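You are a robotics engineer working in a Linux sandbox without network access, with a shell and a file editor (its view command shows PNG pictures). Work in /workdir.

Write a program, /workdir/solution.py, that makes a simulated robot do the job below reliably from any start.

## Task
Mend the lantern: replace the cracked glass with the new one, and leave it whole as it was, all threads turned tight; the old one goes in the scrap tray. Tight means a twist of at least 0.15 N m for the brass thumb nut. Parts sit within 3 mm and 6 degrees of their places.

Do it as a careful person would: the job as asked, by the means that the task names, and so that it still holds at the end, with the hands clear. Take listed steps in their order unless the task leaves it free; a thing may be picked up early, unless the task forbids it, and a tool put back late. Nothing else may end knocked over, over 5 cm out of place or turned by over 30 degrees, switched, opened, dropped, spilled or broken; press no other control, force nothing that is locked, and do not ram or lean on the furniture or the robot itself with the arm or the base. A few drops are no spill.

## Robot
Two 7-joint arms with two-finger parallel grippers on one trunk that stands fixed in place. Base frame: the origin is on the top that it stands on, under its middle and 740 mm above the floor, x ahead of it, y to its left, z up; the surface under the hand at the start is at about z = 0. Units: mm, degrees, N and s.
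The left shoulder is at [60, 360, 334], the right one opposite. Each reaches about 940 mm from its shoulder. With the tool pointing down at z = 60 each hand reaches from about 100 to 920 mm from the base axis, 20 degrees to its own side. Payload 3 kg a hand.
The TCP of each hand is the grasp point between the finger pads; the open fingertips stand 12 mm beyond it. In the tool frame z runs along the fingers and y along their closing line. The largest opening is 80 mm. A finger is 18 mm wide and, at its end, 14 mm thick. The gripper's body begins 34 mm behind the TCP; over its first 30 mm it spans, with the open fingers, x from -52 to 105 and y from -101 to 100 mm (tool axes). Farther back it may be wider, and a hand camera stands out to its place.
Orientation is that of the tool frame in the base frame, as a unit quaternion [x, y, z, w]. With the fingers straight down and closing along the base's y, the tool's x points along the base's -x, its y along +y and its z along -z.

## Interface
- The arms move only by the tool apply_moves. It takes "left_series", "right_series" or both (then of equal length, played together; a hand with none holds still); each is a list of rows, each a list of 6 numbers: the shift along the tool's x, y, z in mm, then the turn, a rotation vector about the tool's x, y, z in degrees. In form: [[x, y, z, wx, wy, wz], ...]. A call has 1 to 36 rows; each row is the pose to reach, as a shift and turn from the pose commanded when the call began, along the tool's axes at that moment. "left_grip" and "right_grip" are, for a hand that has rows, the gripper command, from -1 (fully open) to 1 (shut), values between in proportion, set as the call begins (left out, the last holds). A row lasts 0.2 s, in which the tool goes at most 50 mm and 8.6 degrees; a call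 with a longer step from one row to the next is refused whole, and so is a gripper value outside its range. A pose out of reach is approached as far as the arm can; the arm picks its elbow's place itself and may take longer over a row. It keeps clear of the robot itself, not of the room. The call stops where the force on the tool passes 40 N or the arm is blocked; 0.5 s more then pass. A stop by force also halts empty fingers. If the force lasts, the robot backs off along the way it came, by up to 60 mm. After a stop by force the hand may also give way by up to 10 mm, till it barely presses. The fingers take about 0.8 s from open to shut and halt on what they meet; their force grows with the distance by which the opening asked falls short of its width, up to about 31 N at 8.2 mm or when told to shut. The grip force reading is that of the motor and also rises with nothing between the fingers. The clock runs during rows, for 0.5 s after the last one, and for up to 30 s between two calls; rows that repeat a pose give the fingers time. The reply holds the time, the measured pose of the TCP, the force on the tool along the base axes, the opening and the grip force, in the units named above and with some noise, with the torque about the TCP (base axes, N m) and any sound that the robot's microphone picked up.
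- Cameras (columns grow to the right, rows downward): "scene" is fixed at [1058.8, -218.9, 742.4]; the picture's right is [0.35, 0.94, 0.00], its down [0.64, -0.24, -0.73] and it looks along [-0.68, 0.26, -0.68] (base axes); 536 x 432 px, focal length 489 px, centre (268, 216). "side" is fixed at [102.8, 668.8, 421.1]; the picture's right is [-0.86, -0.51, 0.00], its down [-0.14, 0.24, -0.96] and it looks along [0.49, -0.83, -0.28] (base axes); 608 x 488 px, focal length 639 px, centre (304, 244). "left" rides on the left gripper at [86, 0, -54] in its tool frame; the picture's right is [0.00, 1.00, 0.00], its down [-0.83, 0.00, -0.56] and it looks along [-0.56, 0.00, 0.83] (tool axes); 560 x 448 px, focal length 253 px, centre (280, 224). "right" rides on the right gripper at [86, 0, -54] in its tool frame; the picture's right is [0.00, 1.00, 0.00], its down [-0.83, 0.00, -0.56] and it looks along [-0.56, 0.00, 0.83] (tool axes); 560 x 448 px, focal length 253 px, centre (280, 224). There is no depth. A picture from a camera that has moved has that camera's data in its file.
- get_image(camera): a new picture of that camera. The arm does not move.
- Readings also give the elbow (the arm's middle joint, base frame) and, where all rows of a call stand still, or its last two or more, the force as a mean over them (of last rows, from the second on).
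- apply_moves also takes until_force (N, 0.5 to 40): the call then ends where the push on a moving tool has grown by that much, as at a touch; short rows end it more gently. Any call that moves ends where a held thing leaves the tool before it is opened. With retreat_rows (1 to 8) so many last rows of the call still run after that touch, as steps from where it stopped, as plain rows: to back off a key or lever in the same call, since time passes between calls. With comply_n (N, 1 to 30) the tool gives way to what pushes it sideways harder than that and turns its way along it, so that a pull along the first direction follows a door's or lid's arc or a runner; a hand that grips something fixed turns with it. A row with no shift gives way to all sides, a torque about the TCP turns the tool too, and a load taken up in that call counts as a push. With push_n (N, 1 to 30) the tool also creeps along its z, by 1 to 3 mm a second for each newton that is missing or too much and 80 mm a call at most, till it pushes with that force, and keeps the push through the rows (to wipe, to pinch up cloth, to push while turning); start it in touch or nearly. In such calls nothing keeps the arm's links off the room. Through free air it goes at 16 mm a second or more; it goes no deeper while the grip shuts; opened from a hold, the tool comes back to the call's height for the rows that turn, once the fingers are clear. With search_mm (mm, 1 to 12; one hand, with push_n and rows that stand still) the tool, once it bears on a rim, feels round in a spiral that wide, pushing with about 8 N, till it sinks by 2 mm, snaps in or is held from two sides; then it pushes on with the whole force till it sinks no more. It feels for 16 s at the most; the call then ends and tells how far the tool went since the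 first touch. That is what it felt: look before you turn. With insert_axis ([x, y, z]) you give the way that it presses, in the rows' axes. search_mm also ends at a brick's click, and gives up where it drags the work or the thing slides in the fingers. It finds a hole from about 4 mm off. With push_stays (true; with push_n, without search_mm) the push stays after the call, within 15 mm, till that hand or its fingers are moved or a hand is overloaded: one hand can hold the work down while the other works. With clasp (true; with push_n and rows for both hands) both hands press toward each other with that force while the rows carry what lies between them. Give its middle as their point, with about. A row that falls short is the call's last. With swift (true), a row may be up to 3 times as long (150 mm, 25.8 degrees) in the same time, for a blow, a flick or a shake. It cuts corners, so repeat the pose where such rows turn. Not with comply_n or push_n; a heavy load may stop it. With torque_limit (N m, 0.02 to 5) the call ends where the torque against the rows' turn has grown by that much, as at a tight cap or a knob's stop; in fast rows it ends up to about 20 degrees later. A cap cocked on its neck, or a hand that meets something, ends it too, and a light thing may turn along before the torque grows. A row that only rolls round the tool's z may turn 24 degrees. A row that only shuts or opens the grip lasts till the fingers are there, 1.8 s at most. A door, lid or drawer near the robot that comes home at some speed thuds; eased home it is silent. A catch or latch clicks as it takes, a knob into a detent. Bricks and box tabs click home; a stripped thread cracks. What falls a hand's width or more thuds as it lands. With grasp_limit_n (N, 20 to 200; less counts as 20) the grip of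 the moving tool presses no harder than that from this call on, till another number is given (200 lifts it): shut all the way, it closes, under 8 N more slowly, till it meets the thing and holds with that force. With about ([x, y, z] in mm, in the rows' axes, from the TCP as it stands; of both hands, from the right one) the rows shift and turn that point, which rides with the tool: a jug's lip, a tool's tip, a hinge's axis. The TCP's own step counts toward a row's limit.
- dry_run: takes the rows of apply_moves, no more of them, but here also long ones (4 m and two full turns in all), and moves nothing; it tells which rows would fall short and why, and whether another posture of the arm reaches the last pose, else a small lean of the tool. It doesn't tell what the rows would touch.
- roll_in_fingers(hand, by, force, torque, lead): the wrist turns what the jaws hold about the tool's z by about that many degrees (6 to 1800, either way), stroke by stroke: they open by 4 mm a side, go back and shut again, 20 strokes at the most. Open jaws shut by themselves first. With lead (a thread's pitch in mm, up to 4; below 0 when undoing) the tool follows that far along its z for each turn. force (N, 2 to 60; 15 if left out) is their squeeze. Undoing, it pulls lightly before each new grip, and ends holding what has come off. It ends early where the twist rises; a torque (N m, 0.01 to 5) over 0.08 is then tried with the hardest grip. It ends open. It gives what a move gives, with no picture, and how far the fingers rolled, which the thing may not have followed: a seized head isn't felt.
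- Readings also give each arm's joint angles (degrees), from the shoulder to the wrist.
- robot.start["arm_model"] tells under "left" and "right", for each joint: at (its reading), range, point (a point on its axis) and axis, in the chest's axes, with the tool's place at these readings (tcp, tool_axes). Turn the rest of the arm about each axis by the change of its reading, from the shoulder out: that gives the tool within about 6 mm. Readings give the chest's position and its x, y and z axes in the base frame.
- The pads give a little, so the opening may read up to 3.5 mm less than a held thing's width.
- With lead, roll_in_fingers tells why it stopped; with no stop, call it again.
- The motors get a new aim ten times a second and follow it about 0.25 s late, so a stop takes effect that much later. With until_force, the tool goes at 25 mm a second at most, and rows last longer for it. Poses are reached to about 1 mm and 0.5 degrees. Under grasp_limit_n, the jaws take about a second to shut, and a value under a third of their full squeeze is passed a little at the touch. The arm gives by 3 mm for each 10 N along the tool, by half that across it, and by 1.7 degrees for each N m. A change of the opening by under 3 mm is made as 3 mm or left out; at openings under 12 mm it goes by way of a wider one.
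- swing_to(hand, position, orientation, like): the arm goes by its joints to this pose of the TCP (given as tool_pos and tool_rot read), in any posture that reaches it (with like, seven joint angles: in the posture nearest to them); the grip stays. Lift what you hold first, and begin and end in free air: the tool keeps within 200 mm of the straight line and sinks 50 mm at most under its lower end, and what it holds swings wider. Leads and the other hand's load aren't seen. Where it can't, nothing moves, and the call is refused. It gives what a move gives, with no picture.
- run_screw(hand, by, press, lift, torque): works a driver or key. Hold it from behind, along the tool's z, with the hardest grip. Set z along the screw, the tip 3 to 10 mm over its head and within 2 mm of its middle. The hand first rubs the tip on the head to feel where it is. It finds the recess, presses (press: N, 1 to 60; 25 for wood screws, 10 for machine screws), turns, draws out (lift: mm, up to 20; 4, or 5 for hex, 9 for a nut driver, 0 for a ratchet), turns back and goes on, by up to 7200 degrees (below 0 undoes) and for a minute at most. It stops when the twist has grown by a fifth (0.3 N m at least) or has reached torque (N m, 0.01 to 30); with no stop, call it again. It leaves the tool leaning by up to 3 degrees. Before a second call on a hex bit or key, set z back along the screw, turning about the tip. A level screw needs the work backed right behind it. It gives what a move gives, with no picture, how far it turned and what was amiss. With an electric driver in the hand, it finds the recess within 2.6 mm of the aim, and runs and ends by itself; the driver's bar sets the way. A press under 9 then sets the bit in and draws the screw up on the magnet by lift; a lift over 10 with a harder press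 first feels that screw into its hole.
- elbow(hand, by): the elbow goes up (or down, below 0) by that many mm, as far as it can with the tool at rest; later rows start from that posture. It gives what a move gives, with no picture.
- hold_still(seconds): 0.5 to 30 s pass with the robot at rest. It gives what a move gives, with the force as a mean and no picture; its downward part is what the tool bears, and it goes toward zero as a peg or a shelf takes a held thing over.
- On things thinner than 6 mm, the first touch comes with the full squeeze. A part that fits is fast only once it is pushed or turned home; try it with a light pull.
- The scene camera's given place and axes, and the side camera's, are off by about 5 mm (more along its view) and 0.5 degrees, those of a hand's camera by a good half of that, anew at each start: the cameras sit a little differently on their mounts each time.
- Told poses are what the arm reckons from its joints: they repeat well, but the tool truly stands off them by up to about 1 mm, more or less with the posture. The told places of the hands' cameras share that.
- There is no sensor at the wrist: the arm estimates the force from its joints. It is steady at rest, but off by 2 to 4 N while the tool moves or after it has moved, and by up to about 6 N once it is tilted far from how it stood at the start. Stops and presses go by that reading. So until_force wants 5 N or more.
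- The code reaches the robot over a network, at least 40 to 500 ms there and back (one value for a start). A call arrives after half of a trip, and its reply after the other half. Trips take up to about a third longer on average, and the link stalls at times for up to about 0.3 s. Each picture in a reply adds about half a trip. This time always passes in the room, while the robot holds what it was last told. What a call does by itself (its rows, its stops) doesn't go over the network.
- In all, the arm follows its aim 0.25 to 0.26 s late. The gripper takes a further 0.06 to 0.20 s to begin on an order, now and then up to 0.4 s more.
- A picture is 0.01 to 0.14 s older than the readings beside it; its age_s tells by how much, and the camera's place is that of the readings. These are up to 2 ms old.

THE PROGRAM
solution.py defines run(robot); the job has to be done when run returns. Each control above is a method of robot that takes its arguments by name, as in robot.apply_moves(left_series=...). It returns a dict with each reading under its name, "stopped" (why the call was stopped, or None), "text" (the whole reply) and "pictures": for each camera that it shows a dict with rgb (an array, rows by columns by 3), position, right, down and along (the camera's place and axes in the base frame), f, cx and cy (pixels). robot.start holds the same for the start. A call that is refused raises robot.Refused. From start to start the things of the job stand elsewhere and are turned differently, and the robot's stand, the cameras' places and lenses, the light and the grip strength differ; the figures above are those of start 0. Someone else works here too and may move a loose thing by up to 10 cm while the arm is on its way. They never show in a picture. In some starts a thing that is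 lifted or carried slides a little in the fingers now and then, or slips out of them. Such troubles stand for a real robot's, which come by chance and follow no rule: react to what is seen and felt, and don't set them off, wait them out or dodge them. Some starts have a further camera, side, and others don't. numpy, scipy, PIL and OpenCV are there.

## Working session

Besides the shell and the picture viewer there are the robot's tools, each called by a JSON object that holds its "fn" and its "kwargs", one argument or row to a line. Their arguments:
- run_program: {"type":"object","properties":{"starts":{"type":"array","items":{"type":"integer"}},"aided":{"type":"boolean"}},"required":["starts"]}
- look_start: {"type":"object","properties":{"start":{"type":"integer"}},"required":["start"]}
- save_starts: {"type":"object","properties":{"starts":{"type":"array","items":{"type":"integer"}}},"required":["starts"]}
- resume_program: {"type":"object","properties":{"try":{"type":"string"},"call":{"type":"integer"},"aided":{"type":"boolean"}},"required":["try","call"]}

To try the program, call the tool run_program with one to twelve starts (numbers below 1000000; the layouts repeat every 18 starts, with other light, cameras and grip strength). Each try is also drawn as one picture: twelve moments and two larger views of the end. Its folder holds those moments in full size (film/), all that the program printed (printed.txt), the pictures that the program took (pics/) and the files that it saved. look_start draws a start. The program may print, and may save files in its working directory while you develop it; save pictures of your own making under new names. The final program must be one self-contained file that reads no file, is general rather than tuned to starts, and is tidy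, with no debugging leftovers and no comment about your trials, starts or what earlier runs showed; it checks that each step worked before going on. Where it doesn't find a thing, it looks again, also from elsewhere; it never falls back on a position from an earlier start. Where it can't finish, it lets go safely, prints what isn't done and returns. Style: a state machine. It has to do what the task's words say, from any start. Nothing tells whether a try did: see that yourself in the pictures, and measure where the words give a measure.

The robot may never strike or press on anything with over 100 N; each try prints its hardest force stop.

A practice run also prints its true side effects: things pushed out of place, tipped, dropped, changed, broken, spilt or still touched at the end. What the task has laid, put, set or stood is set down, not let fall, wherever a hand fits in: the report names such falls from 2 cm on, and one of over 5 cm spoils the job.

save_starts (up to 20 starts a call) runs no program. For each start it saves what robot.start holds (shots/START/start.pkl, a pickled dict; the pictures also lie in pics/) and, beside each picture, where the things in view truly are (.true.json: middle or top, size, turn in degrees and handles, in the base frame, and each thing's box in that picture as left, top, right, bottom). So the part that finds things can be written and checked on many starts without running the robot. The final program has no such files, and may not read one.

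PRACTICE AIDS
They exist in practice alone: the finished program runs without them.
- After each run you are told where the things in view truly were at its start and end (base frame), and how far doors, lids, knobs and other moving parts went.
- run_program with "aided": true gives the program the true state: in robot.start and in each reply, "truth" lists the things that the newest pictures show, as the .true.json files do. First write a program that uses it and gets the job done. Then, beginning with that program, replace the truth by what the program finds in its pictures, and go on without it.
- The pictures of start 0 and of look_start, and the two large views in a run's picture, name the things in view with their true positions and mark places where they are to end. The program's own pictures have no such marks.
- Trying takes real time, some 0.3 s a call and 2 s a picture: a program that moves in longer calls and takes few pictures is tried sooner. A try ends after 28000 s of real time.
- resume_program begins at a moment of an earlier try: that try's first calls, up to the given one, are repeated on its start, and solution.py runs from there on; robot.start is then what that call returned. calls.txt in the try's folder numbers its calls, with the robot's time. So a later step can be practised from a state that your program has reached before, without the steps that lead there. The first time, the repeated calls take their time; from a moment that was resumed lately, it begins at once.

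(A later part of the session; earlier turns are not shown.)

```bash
        return part is self.new or (part is not self.old and self.new.where is Where.LANTERN)

    def parts_left(self):
        """The parts that are not yet where they belong."""
        return ([self.old] * (self.old.where is not Where.TRAY)
                + [part for part in (self.new, self.roof) if part.where is not Where.LANTERN]
                + [nut for nut in self.nuts if not nut.tight])

    def part_due(self):
        in_the_way = [part for part in self.nuts + [self.roof] if part.where is Where.LANTERN and not self.goes_in(part)]
        return next(iter(in_the_way + self.parts_left()), None)

    def run(self):
        step = self.next_state()
        while step[0] is not State.DONE:
            if self.troubles[step] >= self.MAX_TROUBLES or self.visits[step] >= self.MAX_VISITS:
                return self.give_up()
            self.visits[step] += 1
            try:
                getattr(self, step[0].value)(step[1])
            except Trouble as trouble:
                print(f"{step[0].name}: {trouble}")
                self.troubles[step] += 1
                self.in_doubt = self.in_doubt or isinstance(trouble, OutOfSight)
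                self.recover()
            step = self.next_state()
        print("The lantern is mended, and the cracked glass is in the tray.")

    def holder(self, part):
        return next(arm for arm in self.arms if arm.load is part)

    # ------------------------------------------------------------------ looking the job over

    def survey(self, _):
        fixed = [self.view(name) for name in self.fixed]
        pose, score = find_lantern(fixed + [self.view(arm.side) for arm in self.arms])
        centre = pose.place if score > 0.35 else WORK_CENTRE
        self.main = self.arms_for(centre)[0]
        arm, other = self.main, self.other(self.main)
        self.park(other, other.parkings(centre)[-1])
        views = self.overview(arm, centre)
        pose, score = find_lantern(views) if views else (None, 0.0)
        if score < 0.35:
            raise Trouble("the lantern is not in sight")
        arm.camera.wood = np.median([view.wood for view in views], axis=0)
        self.lantern = Pose.upright(pose.place, find_rod_line(views, pose.place))
        self.table = TableMap(views + fixed, pose.place)
        leaflet, score = find_leaflet(views + fixed, pose)
        self.leaflet = leaflet if score > 0.2 else None
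        self.lantern = self.calibrate(arm, self.lantern_shape(), self.lantern, STANDING_TURNED, 240.0, views)
        if not self.lantern:
            raise Trouble("the lantern could not be measured")
        if not self.find_tray(views + fixed, pose.place, 450.0):
            raise Trouble("the tray is not in sight")
        self.new.pose = self.find_standing(self.new, views, pose.place, 450.0)
        self.new.where = Where.TABLE if self.new.pose else Where.LOST
        self.surveyed = True

    def look_again(self, _):
        """Looks for the lantern and the tray from higher up, and from another side each time."""
        visit = self.visits[State.LOOK_AGAIN, None]
        views = self.overview(self.main, self.lantern.place + 50 * (visit > 1) * heading(130.0 * visit))
        if not views or not self.refit_lantern(views, 250.0):
            raise Trouble("the lantern is not in sight")
        if self.old.where is not Where.TRAY and not self.find_tray(views + [self.view("scene")], self.tray.place, 250.0):
            raise Trouble("the tray is not in sight")
        self.in_doubt = False

    def search(self, part):
        """Looks for a part in its seat and where it was last, and then farther round."""
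        last = part.pose.place if part.pose else self.lantern.place
        if length((last - self.lantern(part.seat))[:2]) < 40 and part.pose:
            pose = self.examine(self.main, part, self.seat_of(part))
            if pose:
                return self.note(part, pose)
        ruled_out = []
        round_about = last + 260 * heading(np.arange(0.0, 360.0, 72.0) + 25 * self.troubles[State.SEARCH, part])
        for place in [last] + list(round_about[self.table.edge_distance(round_about) > 0]):
            for guess, _ in self.guesses(part, self.overview(self.arms_for(place)[0], place), place, 280.0, False, ruled_out):
                pose = self.examine(self.arms_for(guess.place)[0], part, guess)
                if pose:
                    return self.note(part, pose)
                ruled_out.append(part.middle(guess))
        raise Trouble(f"the {part.name} is not in sight")

    # ------------------------------------------------------------------ picking up

    def between_rods(self, arm):
        """Yaws at which the fingers go down beside the glass and clear of the rods."""
        yaws = [self.lantern.yaw + end + swing for swing in (22, -22, 10, -10, 0) for end in (0, 180)]
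        return sorted(yaws, key=lambda yaw: abs(arm.roll(Pose.downward(self.lantern.place, yaw)) + 45) > 140)

    def grasps(self, arm, part):
        """Poses of the hand in which it can take a part, in groups: the best group first."""
        pose = self.pose_of(part)
        axis = pose.axes[:, 2]
        if pose.tilt > 100:
            slope = unit(UP - axis[2] * axis)
            return [[Pose(part.middle(pose) + (ROOF_R - 12) * unit(slope + aside * np.cross(axis, slope)),
                          np.c_[np.cross(slope, side * axis), side * axis, -slope])
                     for aside in (0.0, -0.4, 0.4) for side in (1, -1)]]

        def hand(end, yaw, lean):
            place = part.middle(end) + (part.grip - NUT_H / 2) * UP if part in self.nuts else end(part.grip * UP)
            return Pose.downward(place, yaw, lean)
        if pose.tilt > (40 if part in self.nuts else 8):
            ends = [pose] + [part.flipped(pose)] * (pose.tilt > 70)
            return [[hand(end, bearing(end.axes[:, 2]) + 90 - 90 * side, side * portion * end.tilt)
                     for end in ends for side in (1, -1)]
                    for portion in ((0, 0.22, 0.4) if part in self.nuts else (0.5, 0.3, 0.7, 0.15, 0.9))]
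        if part is self.roof:
            best = sorted(pose.yaw + np.array([90.0, -90.0]), key=lambda yaw: abs(arm.roll(hand(pose, yaw, 0)) + 45))
        else:
            best = self.between_rods(arm) if part.where is Where.LANTERN else []
        others = [] if part.where is Where.LANTERN else self.yaws_at(arm, pose.place)
        return [[hand(pose, yaw, 0) for yaw in best]] + [[hand(pose, yaw, lean) for yaw in others] for lean in (0, -20, 35, -32)]

    def go_for(self, arm, part):
        """Takes the open hand before a part; gives the pose at which it will grip, in the part's frame."""
        blocks = self.blocks([part, "lantern"] if part.where is Where.LANTERN else [part])
        choices = []
        for group in self.grasps(arm, part):
            tips = [lowered(pose, fingers(part.opening)) for pose in group]
            lifts = [np.clip(max(lift_needed(tip, blocks, 4.5), 2.5 - tip[:, 2].min()), 0, 5) for tip in tips]
            poses = [pose.raised(lift) for pose, lift in zip(group, lifts) if off_table(pose.raised(lift), part.opening)]
            choices += self.clear_choices(arm, poses, part.opening, 75.0, blocks)[:8] if len(choices) < 8 else []
        return self.pose_of(part).inverse() * self.go(arm, choices, part.opening)[1]

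    def pick_up(self, part):
        goal = self.tray if part is self.old else self.lantern
        arms = self.arms_for(self.pose_of(part).place, goal.place)
        change = self.troubles[State.PICK_UP, part] % 3 == 2 and self.serves(arms[1], self.pose_of(part).place)
        arm, standing = self.main if part.where is Where.LANTERN else arms[int(change)], part.where is not Where.ASTRAY
        if not arm.camera.calibrated and part.where is Where.TABLE:
            self.calibrate(arm, part.shape, part.pose, (2, 2, 0, 0, 0, 0), part.height + 110)
        for _ in range(3):
            grasp = self.go_for(arm, part)
            if not standing or self.measure(arm, part) < 6.0:
                break
        else:
            raise Trouble(f"the {part.name} does not stay put")
        pose = self.pose_of(part) * grasp
        arm.settle(pose.backed(length(arm.aim.place - pose.place)))
        if arm.feel_to(pose, 5.0, 7.0):
            arm.move(pose.backed(75.0), 10.0)
            raise Trouble(f"the hand met something on its way to the {part.name}")
        if standing and self.measure(arm, part) > 4.0:
            raise Trouble(f"the {part.name} has moved")
        arm.settle(self.pose_of(part) * grasp)
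        arm.grip(0.0)
        self.take(arm, part, self.pose_of(part))

    def take(self, arm, part, pose):
        """Lifts a part that lies between the shut fingers at a pose, till it is clear of what is round it."""
        tool, was = arm.pose, part.where
        part.span = ROOF_T if pose.tilt > 100 else part.width
        if not part.fits(arm.opening):
            raise Trouble(f"the fingers missed the {part.name}")
        if part is not self.roof:
            axis = max(pose.axes[:, 2], -pose.axes[:, 2], key=lambda way: way @ tool.axes @ (0.2, 0, -1))
            across = tool.axes[:, 1] - (tool.axes[:, 1] @ axis) * axis
            pose = Pose(part.middle(pose), np.c_[np.cross(unit(across), axis), unit(across), axis]).backed(part.height / 2)
        part.held, part.where, part.askew, arm.load = tool.inverse() * pose, Where.HAND, was is Where.ASTRAY, part
        rise = max(lift_needed(lowered(pose, part.discs), self.blocks(), 0.0) + 11.0, 16.0)
        if arm.feel(rise, 5.0, 12.0):
            arm.feel_to(tool, 3.0, 6.0)
            self.let_go(arm, was)
            raise Trouble(f"the {part.name} sticks")
        self.measure_load(arm, self.view(arm.side))

    # ------------------------------------------------------------------ setting down

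    def let_go(self, arm, where):
        """Opens the hand and draws it clear of the part."""
        part, arm.load = arm.load, None
        pose, opening = arm.pose * part.held, min(part.opening, part.span + 20)
        part.pose = Pose.upright(at_height(pose.place, TRAY_FLOOR * (where is Where.TRAY)), pose.yaw)
        part.where, part.span = where, part.width
        arm.grip(opening)
        arm.move(arm.aim.backed(part.height - part.grip + 60), 12.0)

    @staticmethod
    def holding_at(arm, place, yaw):
        """The pose of a hand with the given yaw in which its load stands at a place.

        The load is as nearly upright as the hand can hold it without touching the table.
        """
        part = arm.load
        righting = (180.0 - part.held.tilt) * unit(np.cross(part.held.axes[:, 2], -UP))
        for portion in np.linspace(1, 0, 31):
            pose = Pose.downward(np.zeros(3), yaw).turned(portion * righting)
            carried = pose * part.held
            pose = pose.shifted(place - at_height(carried.place, lowered(carried, part.discs)[:, 2].min()))
            if off_table(pose, part.span + 20):
                break
        return pose

    @staticmethod
    def underside(arm):
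        """The height of the load's lowest point."""
        carried = arm.pose * arm.load.held
        return carried.place[2] - arm.load.radius * np.sin(np.radians(max(carried.tilt - 1.5, 0.0)))

    def lower(self, arm, z, slack=5.0):
        """Lowers the load till it bears on something, and gives how far over the height z that is."""
        gap = self.underside(arm) - z
        touched = gap > slack + 4 and arm.feel(slack + 3 - gap, 3.0, 7.0)
        if not touched and not arm.feel(z - slack - self.underside(arm), 1.2, 6.0):
            return -slack
        return self.underside(arm) - z

    def set_down(self, arm, place, where):
        """Stands the load at the place that it hangs over, lets go, and sees that it stands."""
        part = arm.load
        self.measure_load(arm, self.view(arm.side))
        arm.move(self.holding_at(arm, place, arm.aim.yaw).raised(max(self.underside(arm) - place[2], 15.0)))
        if self.lower(arm, place[2], 7.0) > 4.0:
            self.measure_load(arm, self.view(arm.side))
            self.lower(arm, place[2], 7.0)
        self.let_go(arm, where)
        self.measure(arm, part)

    def put_aside(self, part):
        arm = self.holder(part)
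        arms = self.arms if arm is not self.main or (part is self.old and not self.serves(arm, self.tray.place)) else [arm]
        blocks = self.blocks() + [post(self.tray.place, 55.0, TRAY_FLOOR + GLASS_H)]
        for_roof = self.free_spots(self.roof, arms, blocks)[:1] if self.roof.where is Where.LANTERN else []
        choices = []
        for place in self.free_spots(part, arms, blocks + [post(spot, ROOF_R + 10, 5.0) for spot in for_roof]):
            facing = self.holding_at(arm, place, 0.0).shifted(-place)
            poses = [Pose.upright(place, yaw) * facing for yaw in self.yaws_at(arm, place)]
            clear = [pose for pose in poses if arm.spans(pose) and lift_needed(
                np.r_[arm.discs(pose, part.opening), arm.discs(pose.backed(80), part.opening)], blocks, 20.0) < 0]
            choices += [[pose.raised(25.0), pose] for pose in clear[:9:4] if len(clear) > 2]
            if len(choices) > 20:
                break
        self.set_down(arm, at_height((self.go(arm, choices)[1] * part.held).place, 0), Where.TABLE)

    def scrap(self, part):
        arm = self.holder(part)
        for _ in range(3):
            place = at_height(self.tray.place, TRAY_FLOOR)
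            poses = [self.holding_at(arm, place, yaw) for yaw in self.yaws_at(arm, place)]
            self.go(arm, self.clear_choices(arm, poses, arm.WIDE, TRAY_H + 15, self.blocks()))
            if not self.find_tray([self.view(arm.side)], place, 130.0):
                raise OutOfSight("the tray is not where it was")
            if length(self.tray.place[:2] - place[:2]) < 15:
                return self.set_down(arm, at_height(self.tray.place, TRAY_FLOOR), Where.TRAY)
        raise Trouble("the tray does not stay put")

'''
tail='''    # ------------------------------------------------------------------ ending

    def inspect(self, _):
        """Takes the hand up and away, and sees that the lantern is whole."""
        views = self.overview(self.main, self.lantern.place)
        if not views or not self.refit_lantern(views, 130.0):
            raise Trouble("the lantern does not look whole")
        self.inspected = True

    def recover(self):
        """Takes stock after a trouble, and lifts the hands out of it."""
        for part in self.parts:
            if part.where is Where.ASTRAY:
                part.lose(part.middle(part.pose))
        for arm in self.arms:
            if arm.parked:
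                continue
            try:
                arm.aim = arm.pose
                if not arm.load and arm.opening < 70:
                    arm.grip(arm.opening + 10)
                rise = float(np.clip(self.lift_for(arm, arm.aim), 10.0, 150.0))
                arm.feel_to(arm.aim.raised(rise) if arm.load else arm.aim.backed(rise), 5.0, 15.0)
            except Trouble as trouble:
                print(f"RECOVER: {trouble}")

    def give_up(self):
        """Sets down what the hands hold, on a free spot or else where they are, and tells what is not done."""
        for arm in self.arms:
            try:
                if arm.load:
                    self.put_aside(arm.load)
            except Trouble:
                self.recover()
            try:
                if arm.load:
                    self.lower(arm, 0.0)
                    self.let_go(arm, Where.ASTRAY)
                if not arm.parked:
                    arm.feel(100.0, 5.0, 15.0)
            except Trouble as trouble:
                print(f"GIVE UP: {trouble}")
        left = [f"the {part.name} is not {'tight' if part in self.nuts else 'in its place'}" for part in self.parts_left()]
        print("Not done: " + ("; ".join(left) or "the last look at the lantern") + ".")


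def run(robot):
    Job(robot).run()
'''
open('dev/p5_job.py','w').write(head+mid+tail)
func('5','comes_off','''
    def comes_off(self):
        """Pulls lightly at the nut in the fingers: they rise only with a nut that is free."""
        arm, start = self.main, self.main.aim
        height = arm.pose.place[2]
        arm.move(start.raised(2.5))
        if arm.pose.place[2] - height > 1.4:
            return True
        arm.move(start)
        return False
''')
sub('5','''                self.take(arm, nut, Pose.upright(self.lantern(nut.seat) + arm.pose.place - grip.place))
                self.measure_load(arm, self.view(arm.side))
                return
''','''                return self.take(arm, nut, self.seat_of(nut).shifted(arm.pose.place - grip.place))
''')
sub('5','poses = [Pose.upright(self.lantern(part.seat), self.lantern.yaw + end) * part.held.inverse() for end in (0, 180)]','poses = [self.seat_of(part).turned(end * UP) * part.held.inverse() for end in (0, 180)]')
sub('5','(Pose.upright(np.zeros(3), self.lantern.yaw + end) * part.held.inverse()).yaw','(self.seat_of(part).turned(end * UP) * part.held.inverse()).yaw')
EOF
python3 /tmp/e.py; python3 dev/build.py final; python3 -m pyflakes solution.py 2>&1 | head
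```

```text
1882 lines
python3.13: No module named pyflakes
```

```bash
cd /workdir; ls dev; wc -l dev/p*.py; cat dev/build.py; cat dev/p9_dev.py
```

```text
ba.py
build.py
e1.py
e10.py
e2.py
e3.py
e4.py
e5.py
e6.py
e7.py
e8.py
e9.py
e9lib.py
ed.py
geo.py
lg.py
mont.py
mp.py
nt.py
p0_head.py
p1_view.py
p2_find.py
p3_arm.py
p4_place.py
p5_job.py
p9_dev.py
sh.py
sn.py
t1.py
t2.py
t3.py
vw.py
x1.py
x2.py
x3.py
xlib.py
   128 dev/p0_head.py
   299 dev/p1_view.py
   236 dev/p2_find.py
   279 dev/p3_arm.py
   382 dev/p4_place.py
   557 dev/p5_job.py
    97 dev/p9_dev.py
  1978 total
"""build.py final | dev [stop=STATE] [resume=TRY:CALL] [exp=file]"""
import sys,glob,pickle
src=''.join(open(f).read() for f in sorted(glob.glob('/workdir/dev/p[0-8]_*.py')))
if sys.argv[1]!='final':
    o=dict(a.split('=') for a in sys.argv[2:]); R=None
    if 'resume' in o:
        t,c=o['resume'].split(':'); R=(int(c),pickle.load(open(f'/workdir/runs/{t}/snaps.pkl','rb'))[int(c)])
    src+=open('/workdir/dev/p9_dev.py').read()+f"\nSTOP_AT={o.get('stop')!r}\nRESUME={R!r}\n"+(open(o['exp']).read() if 'exp' in o else '')
compile(src,'s','exec'); open('/workdir/solution.py','w').write(src); print(len(src.split('\n')),'lines')


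# ===== development wrapper (never part of the final program)
import pickle, time as _time, traceback
np.set_printoptions(precision=1, suppress=True, linewidth=250)
_LOG = open('dev.txt', 'w'); _J = [None]; _N = [0]; _VIEWS = []
def log(*a):
    j = _J[0]; print(f"[{_N[0]} t{j.readings['time_s'] if j else 0}]", *a, file=_LOG, flush=True)
def truth(*names):
    t = _J[0].readings.get('truth') or []
    return ' | '.join(f"{x['name'][-9:]} {x.get('centre')} y{x.get('yaw')} t{x.get('tilt')}" for x in t if any(n in x['name'] for n in names))
class _R:
    def __init__(s, r): s.r = r; s.start = r.start; s.Refused = r.Refused; s.dry = 0
    def __getattr__(s, name):
        def f(**k):
            if name == 'dry_run': s.dry += 1
            try: r = getattr(s.r, name)(**k)
            except s.r.Refused as e:
                _N[0] += 1; log('REFUSED', name, e); raise
            _N[0] += 1
            if name == 'dry_run' and 'every row' not in r['text']: log('   dry', r['text'][:170].replace('\n', ' '))
            if name == 'get_image' and 'truth' in r: _J[0].readings['truth'] = r['truth']
            if name in ('apply_moves', 'swing_to'):
                h = k.get('hand') or ('left' if 'left_series' in k else 'right')
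                P = Pose(r[h+'_tool_pos'], Rotation.from_quat(r[h+'_tool_rot']).as_matrix())
                o = {a: b for a, b in k.items() if 'series' not in a and name != 'swing_to'}
                log('   ', h[0], len(k.get(h+'_series', [])), o or '', P.place, f"y{P.yaw:.1f} tilt{180-P.tilt:.1f} F{r[h+'_contact_force']} Tz{r[h+'_wrist_torque'][2]} w{r[h+'_grip_width']} g{r[h+'_grasp_force']}", r['stopped'] or '', [l for l in r['text'].split('\n') if 'sound' in l.lower() or 'heard' in l.lower() or 'out of reach' in l] or '')
            return r
        return f
_fit = fit
def best_fit(views, shape, poses, freedom, reach=8.0):
    R = [_fit(views, shape, p, freedom, reach) for p in poses]; k = max(range(len(R)), key=lambda i: (R[i].good, R[i].support))
    log('  best_fit', k, 'of', len(R)); return fit(views, shape, poses[k], freedom, reach)
def fit(views, shape, pose, freedom, reach=8.0, camera=None):
    r = _fit(views, shape, pose, freedom, reach, camera)
    name = [k for k, v in globals().items() if v is shape and k.isupper()] or ['LANTERN']
    log('  fit', name[0], [getattr(v, 'n', -1) for v in views], r.pose.place, f"y{r.pose.yaw:.1f} t{r.pose.tilt:.1f} d{r.pose.place-pose.place} s{r.support:.2f}", 'ok' if r.good else 'BAD', camera.mount if camera else '',
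        truth({'NUT': 'nut', 'ROOF': 'roof', 'GLASS': 'glass', 'LANTERN': 'foot', 'ROD_TIP': 'foot'}.get(name[0], '?')))
    return r
_view = Workplace.view
def view(self, name):
    v = _view(self, name); v.n = len(_VIEWS)
    _VIEWS.append(dict(n=v.n, call=_N[0], cam=name, jpg=cv2.imencode('.png', v.rgb.astype('u1'))[1], told=(v.told.place, v.told.axes), f=v.focal, c=v.centre, mount=v.camera.mount.copy(), wood=v.camera.wood, limbs=v.limbs,
                       tool=v.tool and (v.tool.place, v.tool.axes), opening=v.opening, load=v.load, truth=self.readings.get('truth'), state=getattr(self, 'now', None)))
    return v
Workplace.view = view
_next = Job.next_state
def next_state(self):
    s, p = _next(self); self.now = (s.name, p and p.name)
    log('STATE', s.name, p and p.name, 'dry', self.robot.dry, f'real {_time.time()-self.t0:.0f}')
    snap = {k: v for k, v in self.__dict__.items() if k not in ('robot', 'readings')}
    try:
        for a in self.arms: a.robot = a.readings = None
        _SNAPS[_N[0]] = _dump(snap)
    finally:
        for a in self.arms: a.robot, a.readings = self.robot, self.readings
    if STOP_AT and s.name == STOP_AT: return State.DONE, None
    return s, p
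Job.next_state = next_state
_SNAPS = {}
_screw = Job.screw_in
def screw_in(self, *a):
    t = _screw(self, *a)
    if t is not None: log('TWIST', round(float(t), 2))
    return t
Job.screw_in = screw_in
def _dump(o):
    import io
    class P(pickle.Pickler):
        def persistent_id(s, x):
            for k, v in globals().items():
                if v is x and (isinstance(x, (type, Shape)) or callable(x)) and getattr(x, '__module__', __name__) == __name__ and not k.startswith('_'): return k
    b = io.BytesIO(); P(b).dump(o); return b.getvalue()
def _load(b):
    import io
    class U(pickle.Unpickler):
        def persistent_load(s, k): return globals()[k]
    return U(io.BytesIO(b)).load()
_print = print
def print(*a, **k):
    if 'file' not in k: log('PRINT', *a)
    _print(*a, **k)
def run(robot):
    r = _R(robot)
    if RESUME:
        _N[0] = RESUME[0]; j = Job.__new__(Job); j.__dict__.update(_load(RESUME[1]))
        j.robot, j.readings = r, dict(robot.start)
        for a in j.arms: a.robot, a.readings = r, j.readings
    else: j = Job(r)
    j.t0 = _time.time(); _J[0] = j
    try:
        if 'experiment' in globals(): experiment(j)
        else: j.run()
    except Exception:
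        log(traceback.format_exc()); _print(traceback.format_exc()[-600:])
    finally:
        pickle.dump(_VIEWS, open('views.pkl', 'wb')); pickle.dump(_SNAPS, open('snaps.pkl', 'wb'))
```

```bash
cd /workdir; cat dev/p0*.py dev/p1*.py
```

```text
"""Mend the lantern: nuts off, roof off, old glass to the tray, new glass in, roof on, nuts tight.

Lengths are in mm and angles in degrees, in the base frame unless said otherwise.  The "yaw" of a
hand that points down is the direction in which its camera looks.
"""
import copy
import re
from collections import Counter, namedtuple
from enum import Enum

import cv2
import numpy as np
from scipy import ndimage
from scipy.spatial.transform import Rotation

# The parts.  A part's own frame has its origin in the middle of its underside.
FOOT_R, FOOT_EDGE, FOOT_H = 70.8, 10.0, 18.0
SEAT_R, SEAT_TOP, CANDLE_R, CANDLE_TOP = 33.0, 26.0, 18.0, 76.0
ROD_OFFSET, ROD_R, COLLAR_R, COLLAR_TOP, THREAD_TOP, ROD_TOP = 55.0, 3.0, 7.8, 128.0, 137.0, 142.0
ROOF_R, ROOF_T, ROOF_HOLE_R, CHIMNEY_R, CHIMNEY_TOP, ROOF_H = 70.8, 3.0, 4.1, 14.0, 47.0, 65.0
NUT_R, NUT_H, NUT_HOLE_R, PITCH = 12.6, 12.0, 3.1, 1.0
NUT_SEAT = COLLAR_TOP + ROOF_T
GLASS_R, GLASS_BORE_R, GLASS_H, GLASS_BANDS = 28.0, 24.3, 110.0, ((15.0, 20.0), (91.4, 96.4))
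TRAY_SIZE, TRAY_FLOOR, TRAY_H = (150.0, 130.0), 4.0, 35.0
LEAFLET_SIZE = (420.0, 193.0, 265.0)
MAST = ((0.0, 0.0, 20.0), (-140.0, 0.0, 750.0), 45.0)

UP = np.array([0.0, 0.0, 1.0])


# ---------------------------------------------------------------------------------- geometry

def wrap(angle):
    return (angle + 180.0) % 360.0 - 180.0


def heading(angle):
    """Level unit vector(s) at the given angle(s)."""
    a = np.radians(angle)
    return np.stack([np.cos(a), np.sin(a), np.zeros_like(a)], -1)


def bearing(vector):
    return np.degrees(np.arctan2(vector[..., 1], vector[..., 0]))


def length(vector):
    return np.linalg.norm(vector, axis=-1)


def unit(vector):
    return vector / np.maximum(length(vector), 1e-9)[..., None]


def dot(first, second):
    return (first * second).sum(-1, keepdims=True)


def at_height(point, z):
    return np.array([point[0], point[1], z], float)


def turn(rotation_vector):
    return Rotation.from_rotvec(rotation_vector, degrees=True).as_matrix()


def ring(radius, z, count, centre=(0.0, 0.0)):
    return at_height(centre, z) + radius * heading(np.arange(count) * 360.0 / count)


def grid(centre, reach, step):
    """Points of a level square grid about a centre."""
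    ticks = np.arange(-reach, reach + step / 2, step)
    x, y = np.meshgrid(ticks + centre[0], ticks + centre[1], indexing="ij")
    return np.stack([x.ravel(), y.ravel(), np.zeros(x.size)], -1)


class Pose:
    """A place and an orientation."""

    def __init__(self, place, axes=None):
        self.place = np.array(place, float)
        self.axes = np.eye(3) if axes is None else np.array(axes, float)

    @staticmethod
    def upright(place, yaw=0.0):
        return Pose(place, turn(yaw * UP))

    @staticmethod
    def tipped(place, axis):
        """The pose whose z is tipped over onto an axis."""
        return Pose(place, turn(np.degrees(np.arccos(np.clip(axis[2], -1, 1))) * unit(np.cross(UP, axis))))

    @staticmethod
    def downward(place, yaw, lean=0.0):
        """The pose of a hand that points down.  A lean over 0 raises its camera."""
        return Pose(place, turn(yaw * UP) @ np.diag([-1.0, 1.0, -1.0]) @ turn((0, lean, 0)))

    def __call__(self, points):
        return np.asarray(points) @ self.axes.T + self.place

    def __mul__(self, other):
        return Pose(self(other.place), self.axes @ other.axes)

    def inverse(self):
        return Pose(-self.place @ self.axes, self.axes.T)

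    def shifted(self, by):
        return Pose(self.place + by, self.axes)

    def raised(self, by):
        return self.shifted(by * UP)

    def backed(self, by):
        return self.shifted(-by * self.axes[:, 2])

    def turned(self, rotation_vector):
        """Turned about its own axes."""
        return Pose(self.place, self.axes @ turn(rotation_vector))

    @property
    def yaw(self):
        return float(bearing(self.axes[:, 1]) - 90.0)

    @property
    def tilt(self):
        return float(np.degrees(np.arccos(np.clip(self.axes[2, 2], -1, 1))))


# ---------------------------------------------------------------------------------- pictures

# Mixes of red, green and blue that are high on a material and low on what lies round it.
CHANNELS = {"brass": (0, 1, -1), "copper": (1, -1, 0), "not copper": (-1, 1, 0), "iron": (-1, 0, 0.5),
            "dark": (-0.5, -0.5, 0), "frost": (-0.5, 0, 1)}


def log_colour(rgb):
    """Redness, yellowness and brightness, as logarithms."""
    logs = np.log(cv2.GaussianBlur(rgb, (0, 0), 0.7) + 8.0)
    return np.dstack([logs[..., 0] - logs[..., 1], logs[..., 1] - logs[..., 2], logs.mean(-1)])


def wood_colour(rgb):
    """The commonest yellowish colour of a picture: the table's, under this camera's cast."""
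    colours = log_colour(rgb.astype(np.float32)).reshape(-1, 3)
    counts, reds, yellows = np.histogram2d(colours[:, 0], colours[:, 1], (40, 24), ((-0.1, 0.3), (0.2, 0.44)))
    i, j = np.unravel_index(ndimage.gaussian_filter(counts, 1.5).argmax(), counts.shape)
    near = length(colours[:, :2] - [reds[i], yellows[j]]) < 0.04
    return np.median(colours[near], axis=0) if near.any() else np.array([0.13, 0.3, 5.0])


class Camera:
    """What is learnt about a camera: the error of its told mount, and the table's colour in it."""

    def __init__(self):
        self.mount = np.zeros(6)
        self.wood = None
        self.calibrated = False


class View:
    """A picture, with what hides things in it: the robot's limbs (two ends and a radius each), the hand
    that carries the camera, and that hand's load (clouds of points)."""

    def __init__(self, picture, camera, limbs=(), tool=None, opening=0.0, load=()):
        self.rgb = picture["rgb"].astype(np.float32)
        axes = np.array([picture["right"], picture["down"], picture["along"]]).T
        self.told = Pose(picture["position"], Rotation.from_matrix(axes).as_matrix())
        self.focal = picture["f"]
        self.centre = np.array([picture["cx"], picture["cy"]]) - 0.5
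        self.camera, self.limbs, self.tool, self.opening, self.load = camera, limbs, tool, opening, load
        self.wood = wood_colour(self.rgb) if camera.wood is None else camera.wood
        self.maps = {}

    def showing_load(self):
        view = copy.copy(self)
        view.load, view.maps = (), {name: values for name, values in self.maps.items() if name != "open"}
        return view

    def eye(self, mount=None):
        mount = self.camera.mount if mount is None else mount
        return self.told * Pose(mount[:3], turn(mount[3:]))

    def project(self, points, mount=None):
        seen = self.eye(mount).inverse()(points)
        return seen[..., :2] / np.maximum(seen[..., 2:], 1e-3) * self.focal + self.centre

    def onto_plane(self, pixels, z):
        eye = self.eye()
        flat = (np.asarray(pixels, float) - self.centre) / self.focal
        rays = np.concatenate([flat, np.ones(flat.shape[:-1] + (1,))], -1) @ eye.axes.T
        return eye.place + rays * ((z - eye.place[2]) / np.minimum(rays[..., 2:], -1e-3))

    def map(self, name):
        if name not in self.maps:
            self.maps[name] = np.ascontiguousarray(self.make_map(name), np.float32)
        return self.maps[name]

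    def make_map(self, name):
        if name in CHANNELS:
            return cv2.GaussianBlur(self.rgb @ np.float32(CHANNELS[name]), (0, 0), 0.6)
        if name == "colour":
            return log_colour(self.rgb) - self.wood
        if name == "open":
            return self.open_area()
        red, yellow, bright = np.moveaxis(self.map("colour"), -1, 0)
        if name == "is wood":
            return (abs(red - 0.01) < 0.08) & (abs(yellow - 0.03) < 0.1) & (bright > -0.9)
        if name == "is copper":
            return (red > 0.11) & (yellow < red + 0.15) & (yellow > -0.15)
        if name == "is smoky":
            return (bright < -0.5) & (red < 0.03)
        if name == "is brass":
            return (yellow > 0.3) & (yellow > red + 0.2)
        if name == "is dark":
            return (bright < -0.45) & (red < 0.0) & (yellow < -0.1)
        if name == "is grey":
            return (yellow < -0.19) & (red < 0.02)
        if name == "is paper":
            return (yellow < -0.17) & (red < 0.02) & (bright > -0.3)
        if name == "streak":
            blue = np.log(self.map("frost").clip(-20) + 80.0)
            hat = cv2.morphologyEx(blue, cv2.MORPH_TOPHAT, cv2.getStructuringElement(cv2.MORPH_ELLIPSE, (9, 9)))
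            return cv2.GaussianBlur(np.clip(hat / 0.25, 0.0, 1.0), (0, 0), 1.2)
        raise KeyError(name)

    def open_area(self):
        """One where the picture is not hidden by the robot."""
        ball = np.r_[ring(1.0, 0.0, 8), ring(0.7, 0.7, 6), ring(0.7, -0.7, 6)]
        bodies = [(np.linspace(start, end, 4)[:, None] + radius * ball).reshape(-1, 3) for start, end, radius in self.limbs]
        if self.tool is not None:
            gap, slack = self.opening / 2, 0.5 if self.camera.calibrated else 6.0
            boxes = [((-9, 9), (side * gap, side * (gap + 14)), (-10, 12)) for side in (-1, 1)]
            boxes += [((-11, 11), (side * (gap + 4), side * (gap + 30)), (-45, -10)) for side in (-1, 1)]
            boxes += [((-30, 22), (-100, 100), (-50, -36))]
            for box in boxes:
                spans = [(min(span) - slack, max(span) + slack) for span in box]
                bodies.append(self.tool(np.stack(np.meshgrid(*spans), -1).reshape(-1, 3)))
        area = np.zeros(self.rgb.shape[:2], np.uint8)
        area[2:-2, 2:-2] = 1
        for points in bodies + list(self.load):
            points = points[self.eye().inverse()(points)[:, 2] > 10.0]
            if len(points):
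                cv2.fillConvexPoly(area, cv2.convexHull(self.project(points).astype(np.int32)), 0)
        return area

    def read(self, name, pixels, method=cv2.INTER_LINEAR):
        """A map's values at pixels (an array of any shape by 2); zero outside the picture."""
        count = int(np.prod(pixels.shape[:-1]))
        flat = np.zeros((-(-count // 1024) * 1024, 2), np.float32)
        flat[:count] = pixels.reshape(-1, 2).clip(-99, 9999)
        values = cv2.remap(self.map(name), flat.reshape(-1, 1024, 2), None, method)
        return values.ravel()[:count].reshape(pixels.shape[:-1])


def share(views, name, points):
    """For each row of points: the mean of a map over those in sight, and what part of them is in sight."""
    total = sightings = 0.0
    for view in views:
        pixels = view.project(points)
        in_sight = view.read("open", pixels)
        total = total + view.read(name, pixels) * in_sight
        sightings = sightings + in_sight
    seen = np.minimum(sightings, 1.0).mean(-1)
    return (total / np.maximum(sightings, 1.0)).mean(-1) / np.maximum(seen, 0.4), seen


# ---------------------------------------------------------------------------------- fitting outlines

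# An edge belongs to an upright cylinder: its outline round both ends ("rim") or its two sides
# ("wall"), with the channel higher inside; or a stripe of any colour round its wall ("band") or on
# its top ("lip").  A solid hides what lies behind it.  A shape is taken as seen when, in each
# channel, the share of the edges in sight that match is enough; its last edge must be in sight.
Edge = namedtuple("Edge", "kind channel x radius bottom top count")
Solid = namedtuple("Solid", "x radius bottom top")
Shape = namedtuple("Shape", "edges solids enough")
Matches = namedtuple("Matches", "points pixels normals found slack channels")
Fit = namedtuple("Fit", "pose support good")

NUT = Shape([Edge("rim", "change", 0, NUT_R, 0, NUT_H, 32), Edge("rim", "change", 0, NUT_R, NUT_H, NUT_H, 48),
             Edge("rim", "dark", 0, NUT_HOLE_R, NUT_H, NUT_H, 16)], [], 0.68)
ROD_TIP = Shape([Edge("wall", "brass", 0, ROD_R, NUT_SEAT + 2, ROD_TOP - 3, 24)], [], 0.6)
ROOF = Shape([Edge("rim", "copper", 0, ROOF_R, 0, ROOF_T, 90)]
             + [Edge("rim", "not copper", x, ROOF_HOLE_R, ROOF_T, ROOF_T, 20) for x in (-ROD_OFFSET, ROD_OFFSET)],
             [Solid(0, CHIMNEY_R + 1, 10, CHIMNEY_TOP), Solid(0, 9, CHIMNEY_TOP, ROOF_H), Solid(0, 24, 5, 10)], 0.4)
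ROOF_RIM = Shape(ROOF.edges[:1], [], 0.5)
GLASS = Shape([Edge("band", "any", 0, GLASS_R, low, high, 48) for low, high in GLASS_BANDS]
              + [Edge("lip", "any", 0, GLASS_R, GLASS_H, GLASS_H, 48)], [], 0.42)


def lantern_shape(roof, nuts, glass):
    """The lantern with or without roof and glass.  nuts gives for each rod the height of its nut, or None."""
    edges, solids = [Edge("rim", "iron", 0, FOOT_R, 0, FOOT_EDGE, 72)], [Solid(0, CANDLE_R + 2, FOOT_H, CANDLE_TOP)]
    if glass:
        solids.append(Solid(0, GLASS_R + 2, FOOT_H, COLLAR_TOP))
    if roof:
        solids += [Solid(s.x, s.radius, s.bottom + COLLAR_TOP, s.top + COLLAR_TOP) for s in ROOF.solids]
        solids.append(Solid(0, ROOF_R + 2, COLLAR_TOP, NUT_SEAT - 1))
    if nuts == [NUT_SEAT, NUT_SEAT]:
        edges.append(Edge("rim", "copper", 0, ROOF_R, COLLAR_TOP, NUT_SEAT, 60))
    for x, z in zip((ROD_OFFSET, -ROD_OFFSET), nuts):
        if z is not None:
            edges.append(Edge("rim", "brass", x, NUT_R, z + NUT_H, z + NUT_H, 40))
        elif roof:
            edges.append(ROD_TIP.edges[0]._replace(x=x))
        else:
            edges.append(Edge("rim", "brass", x, COLLAR_R, COLLAR_TOP, COLLAR_TOP, 40))
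            solids.append(Solid(x, ROD_R + 0.5, COLLAR_TOP + 1, ROD_TOP))
    return Shape(edges, solids, 0.35)


def outline(edge, eye):
    """Points of an edge as seen from an eye, with tangents and the way outward (a stripe's half width)."""
    centre, angles = np.array([edge.x, 0.0, 0.0]), np.arange(edge.count) * 360.0 / edge.count
    if edge.kind == "wall":
        graze = np.degrees(np.arccos(min(edge.radius / length((eye - centre)[:2]), 1.0)))
        radial = heading(bearing(eye - centre) + graze * np.resize([1, -1], edge.count))
        heights = np.linspace(edge.bottom, edge.top, edge.count)[:, None] * UP
        return centre + edge.radius * radial + heights, np.tile(UP, (edge.count, 1)), radial
    radial = heading(angles)
    base, tangent = centre + edge.radius * radial, np.cross(UP, radial)
    if edge.kind == "rim":
        facing = ((eye - base) * radial).sum(-1) > 0
        return base + np.where(facing, edge.bottom, edge.top)[:, None] * UP, tangent, radial
    half = ((edge.top - edge.bottom) * UP + (edge.kind == "lip") * (GLASS_R - GLASS_BORE_R) * radial) / 2
    return base + edge.top * UP - half, tangent, half


def hidden(points, eye, solids):
    behind = np.zeros(len(points), bool)
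    rise = eye[2] - points[:, 2]
    for solid in solids:
        for z in np.linspace(solid.bottom, solid.top, 6):
            part = (z - points[:, 2]) / np.where(abs(rise) < 1e-6, 1e-6, rise)
            crossing = points + part[:, None] * (eye - points)
            behind |= (part > 0) & (part < 1) & (np.hypot(crossing[:, 0] - solid.x, crossing[:, 1]) < solid.radius)
    return behind


def edge_strength(view, edge, places, normals, widths):
    """How much an edge shows at places in a picture (points by steps by 2)."""
    def fall(name, at):
        return (view.read(name, at - 0.8 * normals[:, None], cv2.INTER_CUBIC)
                - view.read(name, at + 0.8 * normals[:, None], cv2.INTER_CUBIC))
    if edge.channel == "change":
        return length(np.stack([fall(name, places) for name in ("brass", "copper", "dark")], -1))
    if edge.channel != "any":
        return fall(edge.channel, places)
    half = (normals * np.maximum(widths, 1.2)[:, None])[:, None]
    first, second = (np.stack([fall(name, places + side * half) for name in ("dark", "frost")], -1) for side in (-1, 1))
    return (length(first - second) - 0.7 * length(first + second)) / 2


def find_edges(view, shape, pose, mount, reach):
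    """Looks across the expected edges for the real ones."""
    eye = pose.inverse()(view.eye(mount).place)
    steps = np.arange(-reach - 0.5, reach + 0.51, 0.5)
    results = []
    for edge in shape.edges:
        points, tangent, outward = outline(edge, eye)
        pixels = view.project(pose(points), mount)
        along = view.project(pose(points + 0.1 * tangent), mount) - pixels
        normals = along[:, ::-1] * [1, -1] / np.maximum(length(along), 1e-9)[:, None]
        out = ((view.project(pose(points + outward), mount) - pixels) * normals).sum(-1)
        normals *= np.sign(out)[:, None]
        keep = (view.read("open", pixels) > 0.99) & ~hidden(points, eye, shape.solids)
        keep &= abs(out) > (0.6 if edge.channel == "any" else 0.1)
        if not keep.any():
            continue
        points, pixels, normals = points[keep], pixels[keep], normals[keep]
        strength = edge_strength(view, edge, pixels[:, None] + steps[:, None] * normals[:, None], normals, abs(out[keep]))
        peak = (strength[:, 1:-1] * np.exp(-0.5 * (steps[1:-1] / reach) ** 2)).argmax(-1) + 1
        before, top, after = (strength[np.arange(len(peak)), peak + k] for k in (-1, 0, 1))
        offset = steps[peak] + (0.25 * (before - after) / np.minimum(before - 2 * top + after, -1e-6)).clip(-0.5, 0.5)
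        found = (top > 5.0) & (top >= 0.93 * np.maximum(before, after))
        slack = np.maximum(0.6 * view.focal / length(points - eye), 1.0)
        results.append((points, pixels + offset[:, None] * normals, normals, found, slack, [edge.channel] * len(found)))
    return Matches(*[np.concatenate(column) for column in zip(*results)]) if results else None


def fit(views, shape, pose, freedom, reach=8.0, camera=None):
    """Moves a pose till the shape's edges lie on those in the views.

    freedom says how far the pose may be off: three shifts and three turns along the part's own axes.
    With a camera, its mount is fitted too.
    """
    spread = np.r_[freedom, [10.0] * 3 + [1.0] * 3 if camera else [0.0] * 6]
    free = np.flatnonzero(spread)
    values = np.r_[np.zeros(6), camera.mount if camera else np.zeros(6)]

    def unpack(v):
        return pose * Pose(v[:3], turn(v[3:6])), v[6:] if camera else None

    def misses(v, sights):
        moved, mount = unpack(v)
        return np.concatenate([((view.project(moved(m.points), mount) - m.pixels) * m.normals).sum(-1) for view, m in sights])

    for width in (reach, reach, max(reach / 2, 2.5), max(reach / 4, 2.5), 2.5):
        sights = [(view, find_edges(view, shape, *unpack(values), width)) for view in views]
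        sights = [sight for sight in sights if sight[1]]
        if not sights:
            return Fit(pose, 0.0, False)
        found = np.concatenate([m.found for _, m in sights])
        for softness in (1.0, 0.6, 0.3, 0.2):
            miss = misses(values, sights)
            slopes = np.stack([(misses(values + 0.01 * np.eye(12)[k], sights) - miss) / 0.01 for k in free], -1)
            weighted = slopes.T * (found / (1.0 + (miss / (softness * width)) ** 2))
            prior = 1.0 / spread[free] ** 2
            values[free] -= np.linalg.solve(weighted @ slopes + np.diag(prior), weighted @ miss + prior * values[free])
    match = found & (abs(misses(values, sights)) < np.concatenate([m.slack for _, m in sights]))
    channels = np.concatenate([m.channels for _, m in sights])
    support = min([match[channels == name].mean() for name in set(channels) if (channels == name).sum() >= 10], default=0.0)
    good = (support >= shape.enough and len(match) >= 0.2 * sum(edge.count for edge in shape.edges)
            and (channels == shape.edges[-1].channel).sum() >= 10)
    if camera and good:
        camera.mount, camera.calibrated = values[6:], True
    return Fit(unpack(values)[0], float(support), good)


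def best_fit(views, shape, poses, freedom, reach=8.0):
    return max((fit(views, shape, pose, freedom, reach) for pose in poses), key=lambda result: (result.good, result.support))


STANDING = (20, 20, 0, 0, 0, 0)
STANDING_TURNED = (20, 20, 0, 0, 0, 20)
UPRIGHT = (10, 10, 10, 0, 0, 0)
ANYHOW = (10, 10, 10, 10, 10, 0)
```

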